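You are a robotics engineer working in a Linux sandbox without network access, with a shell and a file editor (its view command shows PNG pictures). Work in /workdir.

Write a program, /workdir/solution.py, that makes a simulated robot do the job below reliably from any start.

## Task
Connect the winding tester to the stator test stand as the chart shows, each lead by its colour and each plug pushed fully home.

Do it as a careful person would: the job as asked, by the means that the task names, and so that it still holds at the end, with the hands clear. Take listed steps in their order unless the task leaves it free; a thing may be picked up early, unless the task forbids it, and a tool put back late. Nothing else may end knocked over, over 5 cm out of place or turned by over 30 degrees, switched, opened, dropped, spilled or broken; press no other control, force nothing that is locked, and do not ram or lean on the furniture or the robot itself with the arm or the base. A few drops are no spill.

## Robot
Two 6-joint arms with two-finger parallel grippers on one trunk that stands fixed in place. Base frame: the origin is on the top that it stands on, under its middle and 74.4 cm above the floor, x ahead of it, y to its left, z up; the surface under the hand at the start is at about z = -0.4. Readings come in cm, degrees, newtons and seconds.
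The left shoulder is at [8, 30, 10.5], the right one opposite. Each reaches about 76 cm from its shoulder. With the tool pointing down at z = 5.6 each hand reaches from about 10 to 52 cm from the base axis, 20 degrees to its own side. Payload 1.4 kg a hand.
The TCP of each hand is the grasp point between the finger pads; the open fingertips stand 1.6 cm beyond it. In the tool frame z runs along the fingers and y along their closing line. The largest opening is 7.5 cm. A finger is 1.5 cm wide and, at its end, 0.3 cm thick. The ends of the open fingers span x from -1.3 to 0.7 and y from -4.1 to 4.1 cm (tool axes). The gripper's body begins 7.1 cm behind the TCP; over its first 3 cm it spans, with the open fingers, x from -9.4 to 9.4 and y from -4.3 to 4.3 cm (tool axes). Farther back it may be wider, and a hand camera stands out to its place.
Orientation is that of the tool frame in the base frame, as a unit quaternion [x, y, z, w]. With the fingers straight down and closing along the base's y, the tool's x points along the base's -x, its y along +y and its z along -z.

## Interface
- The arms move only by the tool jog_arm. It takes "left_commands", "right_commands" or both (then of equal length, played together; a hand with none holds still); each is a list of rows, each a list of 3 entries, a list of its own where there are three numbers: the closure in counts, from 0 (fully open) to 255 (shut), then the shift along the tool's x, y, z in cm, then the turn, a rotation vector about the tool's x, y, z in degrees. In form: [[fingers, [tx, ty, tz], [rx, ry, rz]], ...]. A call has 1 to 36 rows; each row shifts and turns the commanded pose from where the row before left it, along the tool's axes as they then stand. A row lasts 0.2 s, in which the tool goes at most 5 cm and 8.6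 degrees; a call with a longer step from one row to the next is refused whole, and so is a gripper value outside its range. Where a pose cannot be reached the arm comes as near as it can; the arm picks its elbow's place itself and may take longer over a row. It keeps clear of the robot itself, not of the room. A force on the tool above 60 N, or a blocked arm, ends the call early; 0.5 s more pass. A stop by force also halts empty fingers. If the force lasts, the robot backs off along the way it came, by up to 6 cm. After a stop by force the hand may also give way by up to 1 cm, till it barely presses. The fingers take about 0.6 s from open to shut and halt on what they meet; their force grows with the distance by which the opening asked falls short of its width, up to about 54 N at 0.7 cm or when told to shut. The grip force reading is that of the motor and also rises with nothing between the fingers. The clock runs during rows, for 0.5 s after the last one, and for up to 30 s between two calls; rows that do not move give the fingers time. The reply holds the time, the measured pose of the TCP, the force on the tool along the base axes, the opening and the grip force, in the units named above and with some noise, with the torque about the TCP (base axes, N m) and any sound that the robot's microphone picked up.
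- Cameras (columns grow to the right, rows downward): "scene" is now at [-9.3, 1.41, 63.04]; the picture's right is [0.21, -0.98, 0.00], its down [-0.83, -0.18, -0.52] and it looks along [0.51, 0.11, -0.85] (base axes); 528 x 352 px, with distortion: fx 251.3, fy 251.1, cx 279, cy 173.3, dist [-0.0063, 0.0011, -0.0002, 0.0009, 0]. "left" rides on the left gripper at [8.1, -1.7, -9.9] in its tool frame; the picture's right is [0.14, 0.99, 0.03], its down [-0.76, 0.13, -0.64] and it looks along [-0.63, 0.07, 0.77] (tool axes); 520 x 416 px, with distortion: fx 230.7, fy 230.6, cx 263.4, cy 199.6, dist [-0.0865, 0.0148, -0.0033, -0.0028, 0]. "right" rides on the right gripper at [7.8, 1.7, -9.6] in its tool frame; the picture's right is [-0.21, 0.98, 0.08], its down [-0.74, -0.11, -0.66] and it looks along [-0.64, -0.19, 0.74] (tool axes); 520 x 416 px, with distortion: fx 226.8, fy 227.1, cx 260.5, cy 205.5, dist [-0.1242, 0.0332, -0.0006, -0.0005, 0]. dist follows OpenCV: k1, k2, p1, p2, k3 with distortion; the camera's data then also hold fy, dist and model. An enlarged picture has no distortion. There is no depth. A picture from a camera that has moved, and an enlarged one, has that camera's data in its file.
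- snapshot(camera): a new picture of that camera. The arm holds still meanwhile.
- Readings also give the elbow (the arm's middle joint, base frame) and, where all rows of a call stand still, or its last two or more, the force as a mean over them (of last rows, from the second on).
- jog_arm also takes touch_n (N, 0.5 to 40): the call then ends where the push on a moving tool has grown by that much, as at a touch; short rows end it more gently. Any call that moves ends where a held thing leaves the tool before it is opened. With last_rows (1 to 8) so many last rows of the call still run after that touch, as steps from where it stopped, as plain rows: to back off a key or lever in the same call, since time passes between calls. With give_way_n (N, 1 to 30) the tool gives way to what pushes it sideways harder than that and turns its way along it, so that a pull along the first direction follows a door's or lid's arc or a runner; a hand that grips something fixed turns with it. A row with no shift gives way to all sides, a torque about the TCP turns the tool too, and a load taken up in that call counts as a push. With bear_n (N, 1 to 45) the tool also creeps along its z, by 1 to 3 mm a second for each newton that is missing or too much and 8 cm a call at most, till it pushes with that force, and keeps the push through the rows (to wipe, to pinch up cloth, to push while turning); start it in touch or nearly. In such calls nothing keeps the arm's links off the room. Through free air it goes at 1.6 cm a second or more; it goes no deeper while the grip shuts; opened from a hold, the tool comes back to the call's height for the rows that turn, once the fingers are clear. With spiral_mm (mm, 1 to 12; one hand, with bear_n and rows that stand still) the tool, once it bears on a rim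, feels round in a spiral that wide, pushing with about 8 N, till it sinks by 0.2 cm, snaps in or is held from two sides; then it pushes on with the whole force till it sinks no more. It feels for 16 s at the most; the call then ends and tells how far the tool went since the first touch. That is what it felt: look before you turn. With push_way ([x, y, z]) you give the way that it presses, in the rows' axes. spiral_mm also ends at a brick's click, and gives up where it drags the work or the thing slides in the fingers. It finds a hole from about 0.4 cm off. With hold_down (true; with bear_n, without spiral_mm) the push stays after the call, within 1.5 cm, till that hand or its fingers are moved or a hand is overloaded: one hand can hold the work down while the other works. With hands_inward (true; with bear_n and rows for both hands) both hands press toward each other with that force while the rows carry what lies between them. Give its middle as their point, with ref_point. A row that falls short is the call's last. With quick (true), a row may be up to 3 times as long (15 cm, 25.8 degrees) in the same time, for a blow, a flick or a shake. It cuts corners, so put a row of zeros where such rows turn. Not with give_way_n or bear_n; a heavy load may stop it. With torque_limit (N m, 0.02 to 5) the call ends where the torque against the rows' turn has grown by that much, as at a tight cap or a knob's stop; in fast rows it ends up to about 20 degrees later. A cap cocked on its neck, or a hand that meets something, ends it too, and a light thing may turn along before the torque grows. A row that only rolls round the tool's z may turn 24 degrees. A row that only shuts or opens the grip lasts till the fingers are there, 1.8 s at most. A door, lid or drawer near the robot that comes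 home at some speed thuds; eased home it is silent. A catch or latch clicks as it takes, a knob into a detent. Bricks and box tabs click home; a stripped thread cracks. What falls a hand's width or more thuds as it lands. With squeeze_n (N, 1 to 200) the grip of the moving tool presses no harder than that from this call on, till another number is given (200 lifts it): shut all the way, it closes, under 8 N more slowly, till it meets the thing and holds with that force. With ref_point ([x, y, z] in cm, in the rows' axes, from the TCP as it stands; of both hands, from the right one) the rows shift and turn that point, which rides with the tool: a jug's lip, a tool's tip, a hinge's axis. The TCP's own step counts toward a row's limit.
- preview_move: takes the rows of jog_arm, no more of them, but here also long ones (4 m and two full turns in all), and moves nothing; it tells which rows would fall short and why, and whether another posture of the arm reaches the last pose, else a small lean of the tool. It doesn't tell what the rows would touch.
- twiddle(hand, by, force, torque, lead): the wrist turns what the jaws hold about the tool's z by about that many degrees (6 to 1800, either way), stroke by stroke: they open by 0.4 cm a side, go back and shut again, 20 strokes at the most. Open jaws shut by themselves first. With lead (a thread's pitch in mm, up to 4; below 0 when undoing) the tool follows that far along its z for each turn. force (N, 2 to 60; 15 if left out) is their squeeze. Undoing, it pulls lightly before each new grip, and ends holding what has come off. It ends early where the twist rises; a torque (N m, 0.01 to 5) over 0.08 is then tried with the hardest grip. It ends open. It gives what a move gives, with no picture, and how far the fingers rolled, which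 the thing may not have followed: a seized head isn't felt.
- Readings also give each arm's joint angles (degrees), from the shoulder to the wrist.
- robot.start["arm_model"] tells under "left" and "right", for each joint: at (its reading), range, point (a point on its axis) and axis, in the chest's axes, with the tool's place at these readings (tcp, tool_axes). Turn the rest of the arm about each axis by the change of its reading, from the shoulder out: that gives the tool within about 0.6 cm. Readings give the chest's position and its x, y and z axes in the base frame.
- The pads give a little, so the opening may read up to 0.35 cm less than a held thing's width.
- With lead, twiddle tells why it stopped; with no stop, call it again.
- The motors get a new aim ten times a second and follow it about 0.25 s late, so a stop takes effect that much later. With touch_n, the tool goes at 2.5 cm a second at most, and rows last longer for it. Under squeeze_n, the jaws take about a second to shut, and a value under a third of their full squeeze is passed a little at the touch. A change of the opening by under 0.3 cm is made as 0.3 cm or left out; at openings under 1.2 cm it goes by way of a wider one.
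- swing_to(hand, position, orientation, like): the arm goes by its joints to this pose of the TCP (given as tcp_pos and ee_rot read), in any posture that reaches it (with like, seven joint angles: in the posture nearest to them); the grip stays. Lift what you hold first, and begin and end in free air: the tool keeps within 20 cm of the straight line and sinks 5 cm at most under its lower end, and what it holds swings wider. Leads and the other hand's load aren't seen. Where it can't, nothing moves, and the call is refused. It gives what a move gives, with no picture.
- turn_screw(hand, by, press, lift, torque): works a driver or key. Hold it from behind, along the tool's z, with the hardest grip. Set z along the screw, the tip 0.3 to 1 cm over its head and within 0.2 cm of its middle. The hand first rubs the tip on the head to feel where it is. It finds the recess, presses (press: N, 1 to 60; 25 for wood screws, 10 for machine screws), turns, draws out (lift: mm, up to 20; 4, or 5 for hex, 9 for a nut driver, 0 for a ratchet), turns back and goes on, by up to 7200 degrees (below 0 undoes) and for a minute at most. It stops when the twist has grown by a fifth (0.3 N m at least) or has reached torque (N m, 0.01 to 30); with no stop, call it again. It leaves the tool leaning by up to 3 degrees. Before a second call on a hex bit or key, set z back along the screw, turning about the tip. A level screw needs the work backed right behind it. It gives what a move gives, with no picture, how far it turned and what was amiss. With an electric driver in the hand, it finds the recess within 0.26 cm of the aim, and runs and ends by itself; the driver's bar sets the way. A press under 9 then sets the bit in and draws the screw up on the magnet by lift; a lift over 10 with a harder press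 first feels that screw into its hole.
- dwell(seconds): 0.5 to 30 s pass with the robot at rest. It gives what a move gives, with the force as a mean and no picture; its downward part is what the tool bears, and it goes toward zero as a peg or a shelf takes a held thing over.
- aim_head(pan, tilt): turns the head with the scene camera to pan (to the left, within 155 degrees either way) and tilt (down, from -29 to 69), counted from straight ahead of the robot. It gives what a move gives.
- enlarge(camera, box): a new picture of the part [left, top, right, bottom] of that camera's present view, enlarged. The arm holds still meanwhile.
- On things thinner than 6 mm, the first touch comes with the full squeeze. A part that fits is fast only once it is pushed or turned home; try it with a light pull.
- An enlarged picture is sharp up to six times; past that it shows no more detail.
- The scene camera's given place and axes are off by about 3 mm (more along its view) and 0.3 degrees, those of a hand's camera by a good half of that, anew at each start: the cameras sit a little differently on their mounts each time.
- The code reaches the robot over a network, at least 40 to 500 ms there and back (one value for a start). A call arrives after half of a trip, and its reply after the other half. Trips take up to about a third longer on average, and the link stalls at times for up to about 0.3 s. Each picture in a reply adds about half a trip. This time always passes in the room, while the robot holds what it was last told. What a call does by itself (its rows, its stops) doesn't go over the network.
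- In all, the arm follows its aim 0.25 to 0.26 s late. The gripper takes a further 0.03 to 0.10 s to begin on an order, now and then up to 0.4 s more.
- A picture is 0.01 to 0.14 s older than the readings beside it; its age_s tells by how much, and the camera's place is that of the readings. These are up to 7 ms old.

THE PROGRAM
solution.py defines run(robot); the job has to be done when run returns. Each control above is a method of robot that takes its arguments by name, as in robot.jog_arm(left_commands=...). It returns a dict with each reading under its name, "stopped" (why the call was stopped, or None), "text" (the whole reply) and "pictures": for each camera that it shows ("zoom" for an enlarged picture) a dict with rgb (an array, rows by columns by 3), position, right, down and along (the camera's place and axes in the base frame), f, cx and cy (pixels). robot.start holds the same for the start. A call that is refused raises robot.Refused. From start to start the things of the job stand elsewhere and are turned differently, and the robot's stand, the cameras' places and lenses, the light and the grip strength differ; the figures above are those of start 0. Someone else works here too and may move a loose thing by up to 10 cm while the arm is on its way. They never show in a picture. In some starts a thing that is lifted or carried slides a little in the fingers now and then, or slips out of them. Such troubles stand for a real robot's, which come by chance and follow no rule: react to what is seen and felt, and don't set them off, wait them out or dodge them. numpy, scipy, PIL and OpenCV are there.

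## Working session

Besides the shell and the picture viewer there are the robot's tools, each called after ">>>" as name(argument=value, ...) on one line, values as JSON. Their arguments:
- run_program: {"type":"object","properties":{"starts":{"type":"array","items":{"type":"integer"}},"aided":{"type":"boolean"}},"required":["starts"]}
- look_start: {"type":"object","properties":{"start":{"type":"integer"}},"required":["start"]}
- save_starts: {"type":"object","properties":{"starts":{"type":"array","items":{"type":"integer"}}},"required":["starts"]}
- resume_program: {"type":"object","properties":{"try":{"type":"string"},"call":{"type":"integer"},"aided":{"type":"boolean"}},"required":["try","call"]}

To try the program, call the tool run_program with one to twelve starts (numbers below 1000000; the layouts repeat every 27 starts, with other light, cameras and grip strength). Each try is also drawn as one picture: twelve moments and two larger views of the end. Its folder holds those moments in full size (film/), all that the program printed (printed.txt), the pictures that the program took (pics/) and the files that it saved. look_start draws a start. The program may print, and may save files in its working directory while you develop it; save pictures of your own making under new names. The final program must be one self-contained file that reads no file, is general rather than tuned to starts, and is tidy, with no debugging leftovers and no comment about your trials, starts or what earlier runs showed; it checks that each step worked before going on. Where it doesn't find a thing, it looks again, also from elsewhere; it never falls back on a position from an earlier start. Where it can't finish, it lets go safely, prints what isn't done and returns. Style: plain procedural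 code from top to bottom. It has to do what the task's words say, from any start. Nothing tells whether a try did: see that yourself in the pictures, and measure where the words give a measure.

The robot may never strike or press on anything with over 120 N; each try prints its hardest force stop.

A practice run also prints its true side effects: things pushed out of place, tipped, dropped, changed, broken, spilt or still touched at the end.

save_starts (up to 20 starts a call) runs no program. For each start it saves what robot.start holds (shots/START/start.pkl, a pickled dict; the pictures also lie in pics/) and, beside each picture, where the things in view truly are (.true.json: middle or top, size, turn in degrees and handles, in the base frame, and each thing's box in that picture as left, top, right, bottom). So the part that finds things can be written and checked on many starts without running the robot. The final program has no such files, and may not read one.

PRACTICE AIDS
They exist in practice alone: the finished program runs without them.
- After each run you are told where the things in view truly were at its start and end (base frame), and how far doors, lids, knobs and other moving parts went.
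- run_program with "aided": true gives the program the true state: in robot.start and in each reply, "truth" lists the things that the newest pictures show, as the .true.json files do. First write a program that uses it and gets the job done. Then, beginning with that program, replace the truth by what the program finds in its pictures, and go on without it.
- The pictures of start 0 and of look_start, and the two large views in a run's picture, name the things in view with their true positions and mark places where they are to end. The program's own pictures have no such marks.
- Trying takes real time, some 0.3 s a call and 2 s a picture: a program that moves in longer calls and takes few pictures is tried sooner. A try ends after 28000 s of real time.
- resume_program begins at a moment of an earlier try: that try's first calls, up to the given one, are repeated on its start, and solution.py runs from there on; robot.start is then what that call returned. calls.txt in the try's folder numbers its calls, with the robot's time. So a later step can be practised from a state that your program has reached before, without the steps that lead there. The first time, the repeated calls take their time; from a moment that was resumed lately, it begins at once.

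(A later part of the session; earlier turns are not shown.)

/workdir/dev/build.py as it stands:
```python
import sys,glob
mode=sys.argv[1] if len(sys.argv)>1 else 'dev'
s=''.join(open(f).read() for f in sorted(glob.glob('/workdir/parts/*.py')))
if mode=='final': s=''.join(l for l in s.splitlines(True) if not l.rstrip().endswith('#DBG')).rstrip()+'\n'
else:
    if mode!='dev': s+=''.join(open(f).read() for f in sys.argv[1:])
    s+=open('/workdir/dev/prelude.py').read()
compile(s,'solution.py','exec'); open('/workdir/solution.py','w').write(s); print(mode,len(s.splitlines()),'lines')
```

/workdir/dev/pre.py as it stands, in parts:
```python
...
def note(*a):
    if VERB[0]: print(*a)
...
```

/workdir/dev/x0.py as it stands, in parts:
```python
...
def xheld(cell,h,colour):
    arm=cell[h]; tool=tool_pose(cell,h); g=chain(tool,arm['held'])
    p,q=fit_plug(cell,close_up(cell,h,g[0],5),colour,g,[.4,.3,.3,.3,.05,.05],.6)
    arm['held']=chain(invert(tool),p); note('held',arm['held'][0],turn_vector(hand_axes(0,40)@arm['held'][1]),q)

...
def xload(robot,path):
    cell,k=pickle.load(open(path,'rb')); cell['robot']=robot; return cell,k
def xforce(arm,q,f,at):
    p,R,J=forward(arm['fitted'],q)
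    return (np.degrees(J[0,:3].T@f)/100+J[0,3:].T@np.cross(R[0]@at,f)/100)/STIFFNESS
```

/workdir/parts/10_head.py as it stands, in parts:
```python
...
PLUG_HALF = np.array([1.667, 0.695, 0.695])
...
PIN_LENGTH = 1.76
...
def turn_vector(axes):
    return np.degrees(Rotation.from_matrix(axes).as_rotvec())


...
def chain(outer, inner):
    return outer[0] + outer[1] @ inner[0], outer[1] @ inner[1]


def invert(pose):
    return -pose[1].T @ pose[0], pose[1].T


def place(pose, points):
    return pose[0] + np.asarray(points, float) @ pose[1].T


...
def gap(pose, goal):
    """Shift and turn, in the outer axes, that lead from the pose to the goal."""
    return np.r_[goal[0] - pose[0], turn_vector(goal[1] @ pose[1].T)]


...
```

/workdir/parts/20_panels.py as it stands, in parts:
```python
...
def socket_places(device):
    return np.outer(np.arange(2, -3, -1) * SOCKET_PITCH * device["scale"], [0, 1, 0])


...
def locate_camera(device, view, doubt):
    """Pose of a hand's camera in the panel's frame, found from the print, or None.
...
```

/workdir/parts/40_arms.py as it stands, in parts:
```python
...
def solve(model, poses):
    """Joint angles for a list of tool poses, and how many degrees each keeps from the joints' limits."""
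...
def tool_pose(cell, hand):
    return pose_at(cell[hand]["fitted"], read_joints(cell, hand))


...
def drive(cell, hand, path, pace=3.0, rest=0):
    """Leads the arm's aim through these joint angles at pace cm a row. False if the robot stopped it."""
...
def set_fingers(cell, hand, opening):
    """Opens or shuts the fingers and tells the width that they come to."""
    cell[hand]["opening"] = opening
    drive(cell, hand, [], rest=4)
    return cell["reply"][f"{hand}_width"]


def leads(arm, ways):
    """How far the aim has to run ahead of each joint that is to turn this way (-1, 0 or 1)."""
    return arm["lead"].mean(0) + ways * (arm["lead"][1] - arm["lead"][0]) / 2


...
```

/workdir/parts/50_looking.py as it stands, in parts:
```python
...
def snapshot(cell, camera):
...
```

```bash
cd /workdir && cat > dev/e9.py <<'E'
def run(robot):
    cell,_=xload(robot,'/workdir/runs/013_start0/cell.pkl')
    h,o,colour,idx='right','left','red',1; dev=cell['devices']['stand']; arm=cell[h]
    sock=socket_places(dev)[idx]; L=(PLUG_HALF[0]+PIN_LENGTH)*cell['scale']
    want=lambda back:chain((sock-[L+back,0,0],np.eye(3)),invert(arm['held']))
    def look():
        cam=locate_camera(dev,snapshot(cell,h),1.0); tool=tool_pose(cell,h)
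        panel=chain(chain(tool,arm['mount']),invert(cam))
        rel=chain(invert(panel),chain(tool,arm['held'])); note('tip',place(rel,[L,0,0])-sock,turn_vector(rel[1]),'panel',gap(dev['pose'],panel))
        return panel
    set_fingers(cell,h,0); xheld(cell,h,colour); panel=look()
    for F in (3,6,8,10,12,15):
        q0,q=solve(arm['fitted'],[chain(panel,want(-.1)),chain(panel,want(-1.3))])[0]; ways=np.clip((q-q0)/.1,-1,1)
        drive(cell,h,[q0+leads(arm,-ways)],pace=.7,rest=2); look()
        drive(cell,h,[q+leads(arm,ways)+xforce(arm,q,panel[1][:,0]*F,arm['held'][0]),q+leads(arm,ways)],pace=4.9,rest=2)
        note('pulse',F); snap='snap' in cell['reply']['text']; panel=look()
        if snap: note(cell['reply'].keys()); break
E
python3 dev/build.py dev/x0.py dev/e9.py
```

```text
dev/x0.py 899 lines
```

>>> resume_program(try="013_start0", call=127)

```text
start 0: the program ran to its end; ended at 186 s after 23 calls; force stops 0; side effects: red test lead b is still touched; picture: runs/015_start0/film.png
truly, at the start (base frame, cm): red test lead middle [29.7, -1.5, -0.1]; red plug middle [34.5, 23.6, 0.3], turned -155.0 degrees; red plug middle [26.2, -25.6, 0.3], turned -178.0 degrees; yellow test lead middle [20.8, 9.6, -0.1]; yellow plug middle [22.6, 35.0, 0.3], turned -155.0 degrees; yellow plug middle [21.7, -16.2, 0.3], turned -84.0 degrees; blue test lead middle [39.2, 8.8, -0.1]; blue plug middle [42.8, 34.1, 0.3], turned -35.0 degrees; blue plug middle [36.9, -16.9, 0.3], turned -52.0 degrees; black test lead middle [24.5, 2.0, -0.1]; black plug middle [28.8, 26.2, 0.3], turned -85.0 degrees; black plug middle [13.9, -19.6, 0.3], turned -178.0 degrees; green test lead middle [34.1, -6.0, 0.0]; green plug middle [42.7, 18.6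, 0.3], turned -144.0 degrees; green plug middle [28.9, -30.7, 0.3], turned -22.0 degrees; stator test stand middle [46.5, -19.6, 6.7], turned -96.0 degrees
truly, at the end (base frame, cm): red test lead middle [29.8, -0.4, 0.5]; red plug middle [34.7, 23.5, 0.3], turned -29.0 degrees; red plug middle [39.5, -14.5, 3.5], turned -170.0 degrees; yellow test lead middle [20.7, 9.6, -0.1]; yellow plug middle [22.6, 35.0, 0.3], turned -156.0 degrees; yellow plug middle [21.7, -16.2, 0.3], turned -84.0 degrees; blue test lead middle [39.2, 8.8, -0.1]; blue plug middle [42.8, 34.1, 0.3], turned -35.0 degrees; blue plug middle [36.9, -16.9, 0.3], turned -52.0 degrees; black test lead middle [24.7, 2.6, -0.1]; black plug middle [28.6, 27.5, 0.3], turned -114.0 degrees; black plug middle [13.7, -19.8, 0.3], turned -177.0 degrees; green test lead middle [34.1, -6.0, 0.0]; green plug middle [42.7, 18.6, 0.3], turned -143.0 degrees; green plug middle [28.9, -30.7, 0.3], turned -21.0 degrees; stator test stand middle [46.6, -19.6, 6.7], turned -96.0 degrees
```

```bash
cd /workdir && cut -c1-440 runs/015_start0/log.txt | sed 's/  */ /g; s/tcp \[[^]]*\] F \[[^]]*\]//; s/q \[[^]]*\]//'
```

```text
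[1 161s] drive r 4  lead [-0.1 0.31 -0.26 -0.48 0.53 0.55]  w 1.28
[2 161s] held [ 0.14 -0.01 1.16] [-0.05 -0.39 -0. ] 0.66
[3 161s] tip [0.91 0.07 0.05] [0.07 1.17 0.66] panel [ 0.13 -0.14 0.11 0.11 0.2 -0.52]
[4 164s] drive r 5  lead [ 0.86 -0.99 0.85 2.24 1.67 1.2 ]  w 1.28
[5 164s] tip [0.9 0.07 0.06] [ 1.02 -0.91 -0.51] panel [ 0.02 0.02 0.13 0.18 0.27 -0.25]
[6 166s] drive r 4  lead [-0.3 1.49 -1.23 -1.7 -0.03 -0.27]  w 1.28
[6 166s] pulse 3
[7 166s] tip [0.91 0.07 0.05] [0.16 0.46 0.25] panel [ 0.16 -0.15 0.1 0.16 0.2 -0.61]
[8 168s] drive r 6  lead [ 0.72 -1.08 0.98 1.98 1.33 1.06]  w 1.28
[9 168s] tip [0.91 0.06 0.06] [ 0.85 -0.88 -0.65] panel [ 0.01 -0.02 0.12 0.13 0.24 -0.35]
[10 170s] drive r 4  lead [-0.43 1.34 -0.94 -2.16 -0.17 -0.21]  w 1.28
[10 170s] pulse 6
[11 170s] tip [0.92 0.07 0.04] [-0.15 0.57 0.21] panel [ 0.13 -0.15 0.09 0.18 0.29 -0.57]
[12 173s] drive r 6  lead [ 0.79 -0.98 0.86 2.23 1.44 1.24]  w 1.28
[13 173s] tip [0.92 0.06 0.06] [ 0.99 -0.95 -0.55] panel [ 0.02 -0. 0.15 0.11 0.28 -0.26]
[14 175s] drive r 5  lead [-0.3 1.4 -1.09 -1.74 -0.07 -0.13]  w 1.28
[14 175s] pulse 8
[15 175s] tip [0.96 0.06 0.05] [0.13 0.49 0.22] panel [ 0.17 -0.15 0.11 0.14 0.24 -0.54]
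[16 178s] drive r 6  lead [ 0.67 -1.29 1.26 1.75 1.15 1.08]  w 1.28
[17 178s] tip [0.96 0.06 0.06] [ 0.59 -0.9 -0.69] panel [ 0.02 0. 0.14 0.14 0.31 -0.27]
[18 180s] drive r 6  lead [-0.11 1.38 -1.1 -1.64 0.17 -0.09]  w 1.28
[18 180s] pulse 10
[19 180s] tip [1.08 0.06 0.05] [0.23 0.45 0.21] panel [ 0.13 -0.16 0.09 0.18 0.3 -0.54]
[20 183s] drive r 6  lead [ 0.95 -1.21 1.12 2.28 1.62 1.39]  w 1.28
[21 183s] tip [1.08 0.05 0.07] [ 0.97 -0.93 -0.5 ] panel [ 0. 0.04 0.14 0.19 0.29 -0.23]
[22 185s] drive r 6  lead [-0.27 1.08 -0.98 -1.23 -0.48 -0.38]  w 1.28 heard: snap
[22 185s] pulse 12
[23 185s] tip [1.26 0.06 0.07] [ 0.17 0.05 -0.27] panel [ 0.12 -0.14 0.1 0.17 0.25 -0.47]
[23 185s] dict_keys(['stopped', 'text', 'time_s', 'left_tcp_pos', 'left_ee_rot', 'left_contact_force', 'left_mean force', 'left_ft_torque', 'left_width', 'left_grip_force', 'left_joint angles', 'left_elbow', 'right_tcp_pos', 'right_ee_rot', 'right_contact_force', 'right_mean force', 'right_ft_torque', 'right_width', 'right_grip_force', 'right_joint angles', 'right_elbow', "right joints allow a turn about the tool's z of", 'chest positio
[23 185s] END real 48.29 cpu 3.29
```

```bash
cd /workdir && ls && wc -l parts/* dev/* && cat parts/10_head.py
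```

```text
dev
parts
pics
runs
shots
solution.py
start0
view
   170 parts/10_head.py
   173 parts/20_panels.py
   129 parts/30_plugs.py
   281 parts/40_arms.py
    56 parts/50_looking.py
    28 dev/a1.py
    26 dev/a2.py
    17 dev/a3.py
    22 dev/a4.py
    17 dev/a5.py
     8 dev/b1.py
    16 dev/b2.py
    17 dev/b3.py
    29 dev/b4.py
    24 dev/b5.py
    32 dev/b6.py
    16 dev/b7.py
     8 dev/build.py
    21 dev/e1.py
    16 dev/e2.py
    15 dev/e3.py
    32 dev/e4.py
    22 dev/e5.py
    20 dev/e6.py
    25 dev/e7.py
    26 dev/e8.py
    17 dev/e9.py
     6 dev/fits.py
    29 dev/kin.py
    55 dev/lib0.py
    15 dev/mont.py
    15 dev/pics.py
  5307 dev/poses.pkl
    29 dev/pre.py
    28 dev/prelude.py
    45 dev/x0.py
  6792 total
"""Connect the winding tester to the stator test stand as the chart shows.

Lengths are in cm and angles in degrees. A pose is a pair (position, 3 x 3 axes).
The sizes of the things are nominal; the scale seen at the sockets multiplies them.
"""
import itertools

import cv2
import numpy as np
from scipy import ndimage
from scipy.optimize import least_squares, linear_sum_assignment
from scipy.spatial.transform import Rotation

HANDS = ("left", "right")
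SIDE = {"left": 1.0, "right": -1.0}
COLOURS = ("red", "yellow", "blue", "black", "green")
TINTS = {"red": (1.05, -0.1), "yellow": (0.17, -1.2), "blue": (-0.45, 0.55), "green": (-0.8, -0.55)}
UP = np.array([0.0, 0.0, 1.0])

SOCKET_PITCH = 4.445
SOCKET_HEIGHT = 3.89
DISC_RADIUS = 0.88
DEVICE_WIDTH = 24.0
DEVICE_DEPTH = 13.0
PANEL_HEIGHT = {"tester": 11.2, "stand": 7.4}
STATOR_HEIGHT = 14.6
PLUG_HALF = np.array([1.667, 0.695, 0.695])
PLUG_ROUNDING = 0.3
PIN_LENGTH = 1.76
RELIEF_LENGTH = 1.11

FULL_OPENING = 7.5
FINGER_CORNER = np.array([0.5, 0.0, 1.5])
FINGER_SLOPE = ((0, 1.33, 3.1, 4.9, 5.64, 6.2, 6.6), (1.13, 2.43, 4.3, 5.93, 6.9, 8.2, 9.9))
FRICTION = np.array([0.45, 1.15, 1.0, 0.5, 0.5, 0.5])
STIFFNESS = np.radians([80.0, 80.0, 80.0, 18.0, 18.0, 10.0])
ARM_DOUBT = np.array([1.0, 1.0, 1.0, 2.5, 2.0, 2.5, 0.5, 0.4, 0.4, 0.15, 0.15, 0.15, 0.7, 0.7, 0.7])
PARKED = (26.0, 42.0, 25.0)
PLUGGING_TILT = 40.0

MAP_X = (4.0, 64.0)
MAP_Y = (-56.0, 54.0)
MAP_RES = 10.0
PRINT_RES = 20.0
PIXEL_ORIGIN = 0.5


# ---------------------------------------------------------------- geometry

def unit(v):
    return np.asarray(v, float) / np.linalg.norm(v, axis=-1, keepdims=True)


def turn(vector):
    return Rotation.from_rotvec(np.radians(vector)).as_matrix()


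def turn_vector(axes):
    return np.degrees(Rotation.from_matrix(axes).as_rotvec())


def heading(direction):
    return np.degrees(np.arctan2(direction[1], direction[0]))


def wrap(angle):
    return (angle + 180.0) % 360.0 - 180.0


def chain(outer, inner):
    return outer[0] + outer[1] @ inner[0], outer[1] @ inner[1]


def invert(pose):
    return -pose[1].T @ pose[0], pose[1].T


def place(pose, points):
    return pose[0] + np.asarray(points, float) @ pose[1].T


def nudge(pose, change):
    """The pose shifted along and turned about its own axes."""
    return chain(pose, (np.asarray(change[:3], float), turn(change[3:])))


def gap(pose, goal):
    """Shift and turn, in the outer axes, that lead from the pose to the goal."""
    return np.r_[goal[0] - pose[0], turn_vector(goal[1] @ pose[1].T)]


# ---------------------------------------------------------------- pictures

def as_view(picture):
    axes = np.array([picture["right"], picture["down"], picture["along"]], float).T
    return {"image": np.asarray(picture["rgb"], np.float32),
            "pose": (np.array(picture["position"], float), Rotation.from_matrix(axes).as_matrix()),
            "f": np.array([picture["f"], picture.get("fy", picture["f"])], float),
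            "centre": np.array([picture["cx"], picture["cy"]], float) - PIXEL_ORIGIN,
            "dist": picture.get("dist")}


def project(view, points):
    local = (np.asarray(points, float) - view["pose"][0]) @ view["pose"][1]
    depth = np.maximum(local[..., 2], 1e-3)
    x, y = np.clip(local[..., 0] / depth, -50, 50), np.clip(local[..., 1] / depth, -50, 50)
    if view["dist"] is not None:
        k1, k2, p1, p2, k3 = view["dist"]
        r2 = np.minimum(x * x + y * y, 3.0)
        radial = 1 + r2 * (k1 + r2 * (k2 + r2 * k3))
        x, y = (x * radial + 2 * p1 * x * y + p2 * (r2 + 2 * x * x),
                y * radial + p1 * (r2 + 2 * y * y) + 2 * p2 * x * y)
    return np.stack([x, y], -1) * view["f"] + view["centre"]


def resample(view, points):
    """The picture's colours at a grid of points, and how far inside the picture each lies."""
    pixels = project(view, points).astype(np.float32)
    rows, columns = view["image"].shape[:2]
    inside = np.minimum(pixels, [columns - 1, rows - 1] - pixels).min(-1)
    pixels = np.clip(pixels, -2, max(rows, columns) + 2)
    image = cv2.remap(view["image"], pixels, None, cv2.INTER_CUBIC, borderMode=cv2.BORDER_REPLICATE)
    return np.clip(image, 0, 255), inside


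def sample(image, pixels):
    """Bilinear samples at an array of (column, row) pairs."""
    pixels = np.asarray(pixels, np.float32)
    flat = pixels.reshape(-1, pixels.shape[-2], 2)
    values = cv2.remap(image, flat, None, cv2.INTER_LINEAR, borderMode=cv2.BORDER_REPLICATE)
    return values.reshape(pixels.shape[:-1] + image.shape[2:])


def blur(image, sigma):
    return cv2.GaussianBlur(image, (0, 0), sigma)


def map_points(height):
    x, y = np.meshgrid(np.arange(MAP_X[1], MAP_X[0], -1 / MAP_RES),
                       np.arange(MAP_Y[1], MAP_Y[0], -1 / MAP_RES), indexing="ij")
    return np.stack([x, y, np.full_like(x, height)], -1)


def map_pixels(points):
    points = np.asarray(points, float)
    return np.stack([MAP_Y[1] - points[..., 1], MAP_X[1] - points[..., 0]], -1) * MAP_RES


def table_map(views, height):
    """The pictures laid together on a level plane, as if seen from above."""
    points = map_points(height)
    image = np.zeros(points.shape, np.float32)
    best = np.full(points.shape[:2], -1e9)
    for view in views:
        part, inside = resample(view, points)
        image[inside > best] = part[inside > best]
        best = np.maximum(best, inside)
    return image, best > 0


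def peak_offset(before, at, after):
    """Where the parabola through three samples peaks, counted from the middle one."""
    return np.clip(0.5 * (after - before) / np.maximum(2 * at - before - after, 1e-9), -1, 1)


def circle(count):
    angles = np.arange(count) * 2 * np.pi / count
    return np.stack([np.cos(angles), np.sin(angles)], -1)
```

```bash
cd /workdir && cat parts/20_panels.py parts/30_plugs.py
```

```text
# ---------------------------------------------------------------- the two panels
# A panel's frame lies at its middle socket: x into the device, y to the left, z up.

def socket_places(device):
    return np.outer(np.arange(2, -3, -1) * SOCKET_PITCH * device["scale"], [0, 1, 0])


def panel_pose(cell, x, y, yaw, scale):
    return np.array([x, y, cell["table"] + SOCKET_HEIGHT * scale]), turn([0, 0, yaw])


def find_socket_rows(cell, views):
    """Rough poses of the devices, from rows of five evenly spaced discs."""
    height = cell["table"] + SOCKET_HEIGHT
    image, seen = table_map(views, height)
    image = np.log(blur(image, 0.8) + 12)
    steps = np.array([np.roll(image, np.round(5.0 * way).astype(int), (0, 1))
                      - np.roll(image, np.round(11.0 * way).astype(int), (0, 1)) for way in circle(12)])
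    mean = steps.mean(0)
    contrast = np.linalg.norm(mean, axis=-1)
    spread = np.sort(np.linalg.norm(steps - mean, axis=-1), axis=0)[:10].mean(0)
    score = contrast / (contrast + 3 * spread + 0.15) * seen
    peaks = (score == ndimage.maximum_filter(score, 15)) & (score > 0.42)
    spots = map_points(height)[peaks]
    near = ndimage.maximum_filter(score, 3)
    found = {}
    for first, last in itertools.permutations(spots, 2):
        across = first - last
        scale = np.linalg.norm(across) / (4 * SOCKET_PITCH)
        if not 0.85 < scale < 1.1 or abs(across[0]) > 1.2 * across[1]:
            continue
        pixels = map_pixels(np.linspace(first, last, 5))
        scores = np.sort(sample(near, pixels))
        kind = "stand" if sample(mean, pixels).mean() > 0 else "tester"
        if scores[1] > 0.42 and scores.mean() > found.get(kind, {"score": 0})["score"]:
            middle = (first + last) / 2
            found[kind] = {"kind": kind, "score": scores.mean(), "scale": scale,
                           "pose": panel_pose(cell, middle[0], middle[1], heading(across) - 90, scale)}
    return found


def panel_grid(device, margin=0.0):
    """Points of the panel's face in its own frame, as the rows and columns of a picture."""
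    half = round(DEVICE_WIDTH / 2 * device["scale"] * PRINT_RES)
    top = round((PANEL_HEIGHT[device["kind"]] - SOCKET_HEIGHT) * device["scale"] * PRINT_RES)
    bottom = round(SOCKET_HEIGHT * device["scale"] * PRINT_RES)
    extra = round(margin * PRINT_RES)
    z, y = np.mgrid[top + extra:-bottom - extra - 1:-1, half + extra:-half - extra - 1:-1] / PRINT_RES
    return np.stack([np.zeros_like(y), y, z], -1)


def panel_pixels(grid, points):
    return (grid[0, 0, 1:] - np.asarray(points)[..., 1:]) * PRINT_RES


def disc_centre(image, guess, radius):
    """Centre of the disc whose rim lies about that far from the guess, and how unround it is."""
    ways = circle(48)
    radii = np.arange(0.62 * radius, 1.38 * radius, 0.5)
    profile = sample(image, guess + ways[:, None] * radii[:, None])
    slope = np.linalg.norm(np.gradient(profile, axis=1), axis=-1)
    best = slope[:, 1:-1].argmax(1) + 1
    each = np.arange(len(ways))
    rim = ways * (radii[best] + 0.5 * peak_offset(*(slope[each, best + k] for k in (-1, 0, 1))))[:, None]
    fit = least_squares(lambda c: np.linalg.norm(rim - c[:2], axis=1) - c[2], [0, 0, radius],
                        loss="cauchy", f_scale=0.7)
    return guess + fit.x[:2], np.median(np.abs(fit.fun))


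def measure_panel(cell, device, view):
    """Refines a device's pose in a close picture and keeps its print. False if it doesn't fit."""
    for _ in range(3):
        grid = panel_grid(device)
        image = blur(resample(view, place(device["pose"], grid))[0], 1.0)
        discs = [disc_centre(image, guess, DISC_RADIUS * device["scale"] * PRINT_RES)
                 for guess in panel_pixels(grid, socket_places(device))]
        centres = np.array([np.r_[0, grid[0, 0, 1:] - centre / PRINT_RES] for centre, _ in discs])
        seen = project(view, place(device["pose"], centres))

        def misfit(guess):
            sockets = place(panel_pose(cell, *guess), socket_places({"scale": guess[3]}))
            return (project(view, sockets) - seen).ravel()

        fit = least_squares(misfit, [*device["pose"][0][:2], heading(device["pose"][1][:, 0]), device["scale"]])
        device.update(pose=panel_pose(cell, *fit.x), scale=fit.x[3])
    grid = panel_grid(device)
    image, inside = resample(view, place(device["pose"], grid))
    note("panel", device["kind"], fit.x, np.abs(fit.fun).max(), max(d[1] for d in discs))  #DBG
    if np.abs(fit.fun).max() > 1.0 or max(unround for _, unround in discs) > 0.8:
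        return False
    sockets = panel_pixels(grid, socket_places(device)).round().astype(int)
    allowed = np.zeros(image.shape[:2], np.uint8)
    allowed[22:-22, 22:-22] = inside[22:-22, 22:-22] > 16
    for socket in sockets:
        cv2.circle(allowed, socket.tolist(), 24, 0, -1)
    corners = cv2.goodFeaturesToTrack(blur(image.mean(-1), 1.5), 70, 0.02, 13, mask=allowed, blockSize=15)
    marks = [(*socket, 22) for socket in sockets] + [(*corner, 14) for corner in corners[:, 0].astype(int)]
    device.update(print=image, marks=marks)
    return True


def match_scores(image, device, mark, reach):
    """Correlation of one patch of the print with a picture of the panel that has a margin of reach."""
    column, row, half = mark
    rows, columns = device["print"].shape[:2]
    top, bottom = max(row - half, 0), min(row + half + 1, rows)
    left, right = max(column - half, 0), min(column + half + 1, columns)
    return cv2.matchTemplate(image[top:bottom + 2 * reach, left:right + 2 * reach],
                             blur(device["print"], 1.0)[top:bottom, left:right], cv2.TM_CCOEFF_NORMED)


def match_marks(device, view, camera, reach):
    """For each mark of the print: its place on the panel and its correlation round where it should show."""
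    image, inside = resample({**view, "pose": camera}, panel_grid(device, reach / PRINT_RES))
    image[inside < 0] = image.mean((0, 1))
    image = blur(image, 1.0) + np.indices(image.shape).sum(0).astype(np.float32) % 2
    grid = panel_grid(device)
    return (np.array([grid[row, column] for column, row, _ in device["marks"]]),
            np.array([match_scores(image, device, mark, reach) for mark in device["marks"]]))


def fit_camera(view, camera, expected, points, shifts, noise):
    """The camera pose that explains marks seen shifted on the panel, held loosely to the expected one."""
    seen = project({**view, "pose": camera}, points - np.c_[np.zeros(len(shifts)), shifts] / PRINT_RES)
    per_cm = view["f"][0] / np.linalg.norm(points - camera[0], axis=1, keepdims=True)

    def misfit(change):
        pose = nudge(camera, change)
        error = (project({**view, "pose": pose}, points) - seen) / per_cm / noise
        return np.r_[error.ravel(), gap(expected[0], pose) / expected[1]]

    fit = least_squares(misfit, np.zeros(6), loss="soft_l1")
    fit = least_squares(misfit, fit.x, loss="cauchy", f_scale=1.5)
    return nudge(camera, fit.x), np.linalg.norm(fit.fun[:-6].reshape(-1, 2), axis=1) * noise


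def locate_camera(device, view, doubt):
    """Pose of a hand's camera in the panel's frame, found from the print, or None.

    doubt is how many degrees the view's own pose may be off."""
    camera = chain(invert(device["pose"]), view["pose"])
    expected = camera, np.r_[[5.0] * 3, [doubt] * 3]
    reach = 90
    points, scores = match_marks(device, view, camera, reach)
    votes = ndimage.maximum_filter(np.clip(scores - 0.55, 0, 1) ** 2, (1, 7, 7))[:, ::2, ::2]
    spread = -(points - points.mean(0))[:, 1:] * PRINT_RES
    best = 0, None
    for slant, stretch in itertools.product(np.arange(-5, 6) * 0.025, np.arange(-3, 4) * 0.03):
        shifts = stretch * spread + slant * spread[:, ::-1] * [-1, 1]
        total = sum(np.roll(vote, -np.round(shift[::-1] / 2).astype(int), (0, 1))
                    for vote, shift in zip(votes, shifts))
        if total.max() > best[0]:
            best = total.max(), shifts + 2 * np.array(np.unravel_index(total.argmax(), total.shape))[::-1] - reach
    if best[1] is None:
        return None
    camera, _ = fit_camera(view, camera, expected, points, best[1], 0.5)
    for reach, noise in ((12, 0.08), (6, 0.03), (4, 0.02)):
        points, scores = match_marks(device, view, camera, reach)
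        kept, shifts = [], []
        for point, score in zip(points, scores):
            row, column = np.unravel_index(score.argmax(), score.shape)
            if score.max() > 0.78 and 0 < row < 2 * reach and 0 < column < 2 * reach:
                kept.append(point)
                shifts.append([column - reach + peak_offset(*score[row, column - 1:column + 2]),
                               row - reach + peak_offset(*score[row - 1:row + 2, column])])
        if len(kept) < 5:
            return None
        camera, errors = fit_camera(view, camera, expected, np.array(kept), np.array(shifts), noise)
    good = np.array(kept)[errors < 0.06]
    STAT.update(marks=len(points), kept=len(kept), good=len(good), med=round(float(np.median(errors)), 3))  #DBG
    return camera if len(good) >= max(5, 0.6 * len(kept)) and np.ptp(good[:, 1]) > 3.5 else None


# ---------------------------------------------------------------- the plugs
# A plug's frame lies in the middle of its body: x toward the pin, z up.

def tints(image):
    """Red over green, blue over green and brightness, all as logarithms."""
    red, green, blue = np.moveaxis(np.log(np.asarray(image, np.float32) + 8), -1, 0)
    return np.stack([red - green, blue - green, np.maximum(red, np.maximum(green, blue))], -1)


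def likeness(image, colour):
    """From 0 to 1, how much each pixel looks like a lead of that colour."""
    tint = tints(image)
    off = np.linalg.norm(tint[..., :2], axis=-1)
    if colour == "black":
        bench = np.percentile(tint[..., 2], 75)
        return np.clip((bench - tint[..., 2] - 0.45) / 0.3, 0, 1) * np.clip((0.45 - off) / 0.2, 0, 1)
    wanted = np.array(TINTS[colour], np.float32)
    share = tint[..., :2] @ wanted / (wanted @ wanted)
    aligned = share * np.linalg.norm(wanted) / (off + 1e-6)
    return np.clip((share - 0.45) / 0.25, 0, 1) * np.clip((aligned - 0.8) / 0.08, 0, 1)


def plug_stencil(yaw, res):
    """Weights that answer to a plug seen from above: body and tail on, all round it off."""
    x, y = np.mgrid[4.4:-4.41:-1 / res, 4.4:-4.41:-1 / res]
    along, across, _ = np.moveaxis(np.stack([x, y, 0 * x], -1) @ turn([0, 0, yaw]), -1, 0)
    across = np.abs(across)
    parts = [(1.0, (np.abs(along) < 1.4) & (across < 0.55)),
             (-0.7, (np.abs(along) < 1.8) & (np.abs(across - 1.45) < 0.25)),
             (-0.6, (np.abs(along - 2.75) < 0.45) & (across < 0.7)),
             (-0.4, (np.abs(along + 3.1) < 0.5) & (np.abs(across - 1.0) < 0.35)),
             (0.3, (np.abs(along + 2.9) < 0.7) & (across < 0.17))]
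    return sum(weight * part / part.sum() for weight, part in parts).astype(np.float32)


def plug_candidates(shown, height):
    """Likely poses of plugs in a map of one colour, the best first."""
    small = blur(shown, 1.0)[::2, ::2]
    yaws = np.arange(0, 360, 10)
    scores = np.array([cv2.filter2D(small, -1, plug_stencil(yaw, MAP_RES / 2)) for yaw in yaws])
    best = scores.max(0)
    peaks = np.argwhere((best == ndimage.maximum_filter(best, 11)) & (best > 0.55))
    peaks = sorted(map(tuple, peaks), key=lambda peak: -best[peak])
    points = map_points(height)[::2, ::2]
    return [(best[peak], (points[peak], turn([0, 0, yaws[scores[:, peak[0], peak[1]].argmax()]])))
            for peak in peaks]


def plug_cloud(scale):
    """Points on the rounded corners of a plug's body."""
    ways = [way for way in itertools.product((0, 0.3, 0.62, 1), repeat=3) if max(way) == 1]
    corner = PLUG_HALF - PLUG_ROUNDING + PLUG_ROUNDING * unit(ways)
    return scale * np.concatenate([corner * signs for signs in itertools.product((-1, 1), repeat=3)])


def outline(view, pose, cloud):
    """Points of a convex body that lie on its outline in the picture, and the outward normals there."""
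    pixels = project(view, place(pose, cloud))
    hull = cv2.convexHull(pixels.astype(np.float32), returnPoints=False).ravel()
    hull = np.r_[hull, hull[0]]
    sides = np.diff(pixels[hull], axis=0)
    along = np.r_[0, np.cumsum(np.linalg.norm(sides, axis=1))]
    spots = (np.arange(96) + 0.5) / 96 * along[-1]
    points = np.stack([np.interp(spots, along, values) for values in cloud[hull].T], -1)
    return points, unit(sides[np.searchsorted(along, spots) - 1][:, ::-1] * [1, -1])


def fill(view, points):
    """The pixels that the hull of these points covers."""
    mask = np.zeros(view["image"].shape[:2], np.float32)
    return cv2.fillConvexPoly(mask, cv2.convexHull(project(view, points).round().astype(np.int32)), 1.0)


def find_edges(view, shown, pixels, normals, reach, width):
    """Where the colour ends along each normal, and how clearly."""
    steps = np.arange(-reach - width, reach + width, 0.5)
    spots = pixels[:, None] + normals[:, None] * steps[:, None]
    window = np.r_[np.ones(round(2 * width)), 0, -np.ones(round(2 * width))] / round(2 * width)
    drop = ndimage.correlate1d(sample(shown, spots), window, axis=1)
    slope = np.linalg.norm(ndimage.gaussian_filter1d(sample(view["image"], spots), 1.6, axis=1, order=1), axis=-1)
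    score = np.clip(drop, 0, 1) ** 2 * np.sqrt(slope) * np.clip(1.2 - 0.5 * np.abs(steps) / reach, 0, 1)
    best = np.clip((score * (np.abs(steps) <= reach)).argmax(1), 3, len(steps) - 4)
    each = np.arange(len(pixels))
    best += np.argmax([slope[each, best + k] for k in range(-2, 3)], axis=0) - 2
    return steps[best] + 0.5 * peak_offset(*(slope[each, best + k] for k in (-1, 0, 1))), drop[each, best]


def fit_plug(cell, view, colour, guess, doubt, search):
    """The plug's pose from its outline, and the share of the outline that fits.

    doubt tells how far the guess may be off along and about its own axes;
    the plug is sought up to search cm from it."""
    cloud = plug_cloud(cell["scale"])
    shown = likeness(blur(view["image"], 1.0), colour)
    per_cm = view["f"][0] / ((guess[0] - view["pose"][0]) @ view["pose"][1][:, 2])
    body = fill(view, place(guess, cloud))
    if per_cm < 0 or body.sum() < (0.8 * per_cm) ** 2:
        return guess, 0.0
    rim = fill(view, place(guess, cloud + 0.3 * np.sign(cloud))) - body
    left, top, wide, high = cv2.boundingRect((body + rim).astype(np.uint8))
    stencil = (body / body.sum() - 0.7 * rim / max(rim.sum(), 1))[top:top + high, left:left + wide]
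    far = round(search * per_cm)
    area = np.pad(shown, far)[top:top + high + 2 * far, left:left + wide + 2 * far]
    away = np.hypot(*np.mgrid[-far:far + 1, -far:far + 1]) / far
    shift = np.array(cv2.minMaxLoc(cv2.matchTemplate(area, stencil, cv2.TM_CCORR) - 0.1 * away ** 2)[3]) - far
    change = np.zeros(6)
    for reach in (None, 0.35, 0.2, 0.12, 0.08):
        points, normals = outline(view, nudge(guess, change), cloud)
        pixels = project(view, place(nudge(guess, change), points))
        if reach is None:
            offsets, clear, noise = normals @ shift, np.ones(len(points)), 0.3
        else:
            offsets, clear = find_edges(view, shown, pixels, normals, max(reach * per_cm, 2), max(0.1 * per_cm, 2))
            noise = max(reach / 4, 0.5 / per_cm)
        weight = np.clip((clear - 0.12) / 0.25, 0, 1)

        def errors(change):
            moved = project(view, place(nudge(guess, change), points)) - pixels
            return ((moved * normals).sum(1) - offsets) / per_cm / noise

        def misfit(change):
            error = errors(change)
            return np.r_[0.5 * weight * np.sign(error) * np.sqrt(np.log1p(error ** 2)), change / doubt]

        change = least_squares(misfit, change, x_scale=[0.1, 0.1, 0.1, 3, 3, 3], max_nfev=15).x
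    keep("fit", view=view, colour=colour, guess=guess, doubt=doubt, search=search, scale=cell["scale"], pose=nudge(guess, change), edges=pixels + normals * offsets[:, None], weight=weight)  #DBG
    return nudge(guess, change), np.mean(weight * (np.abs(errors(change)) < 2))
```

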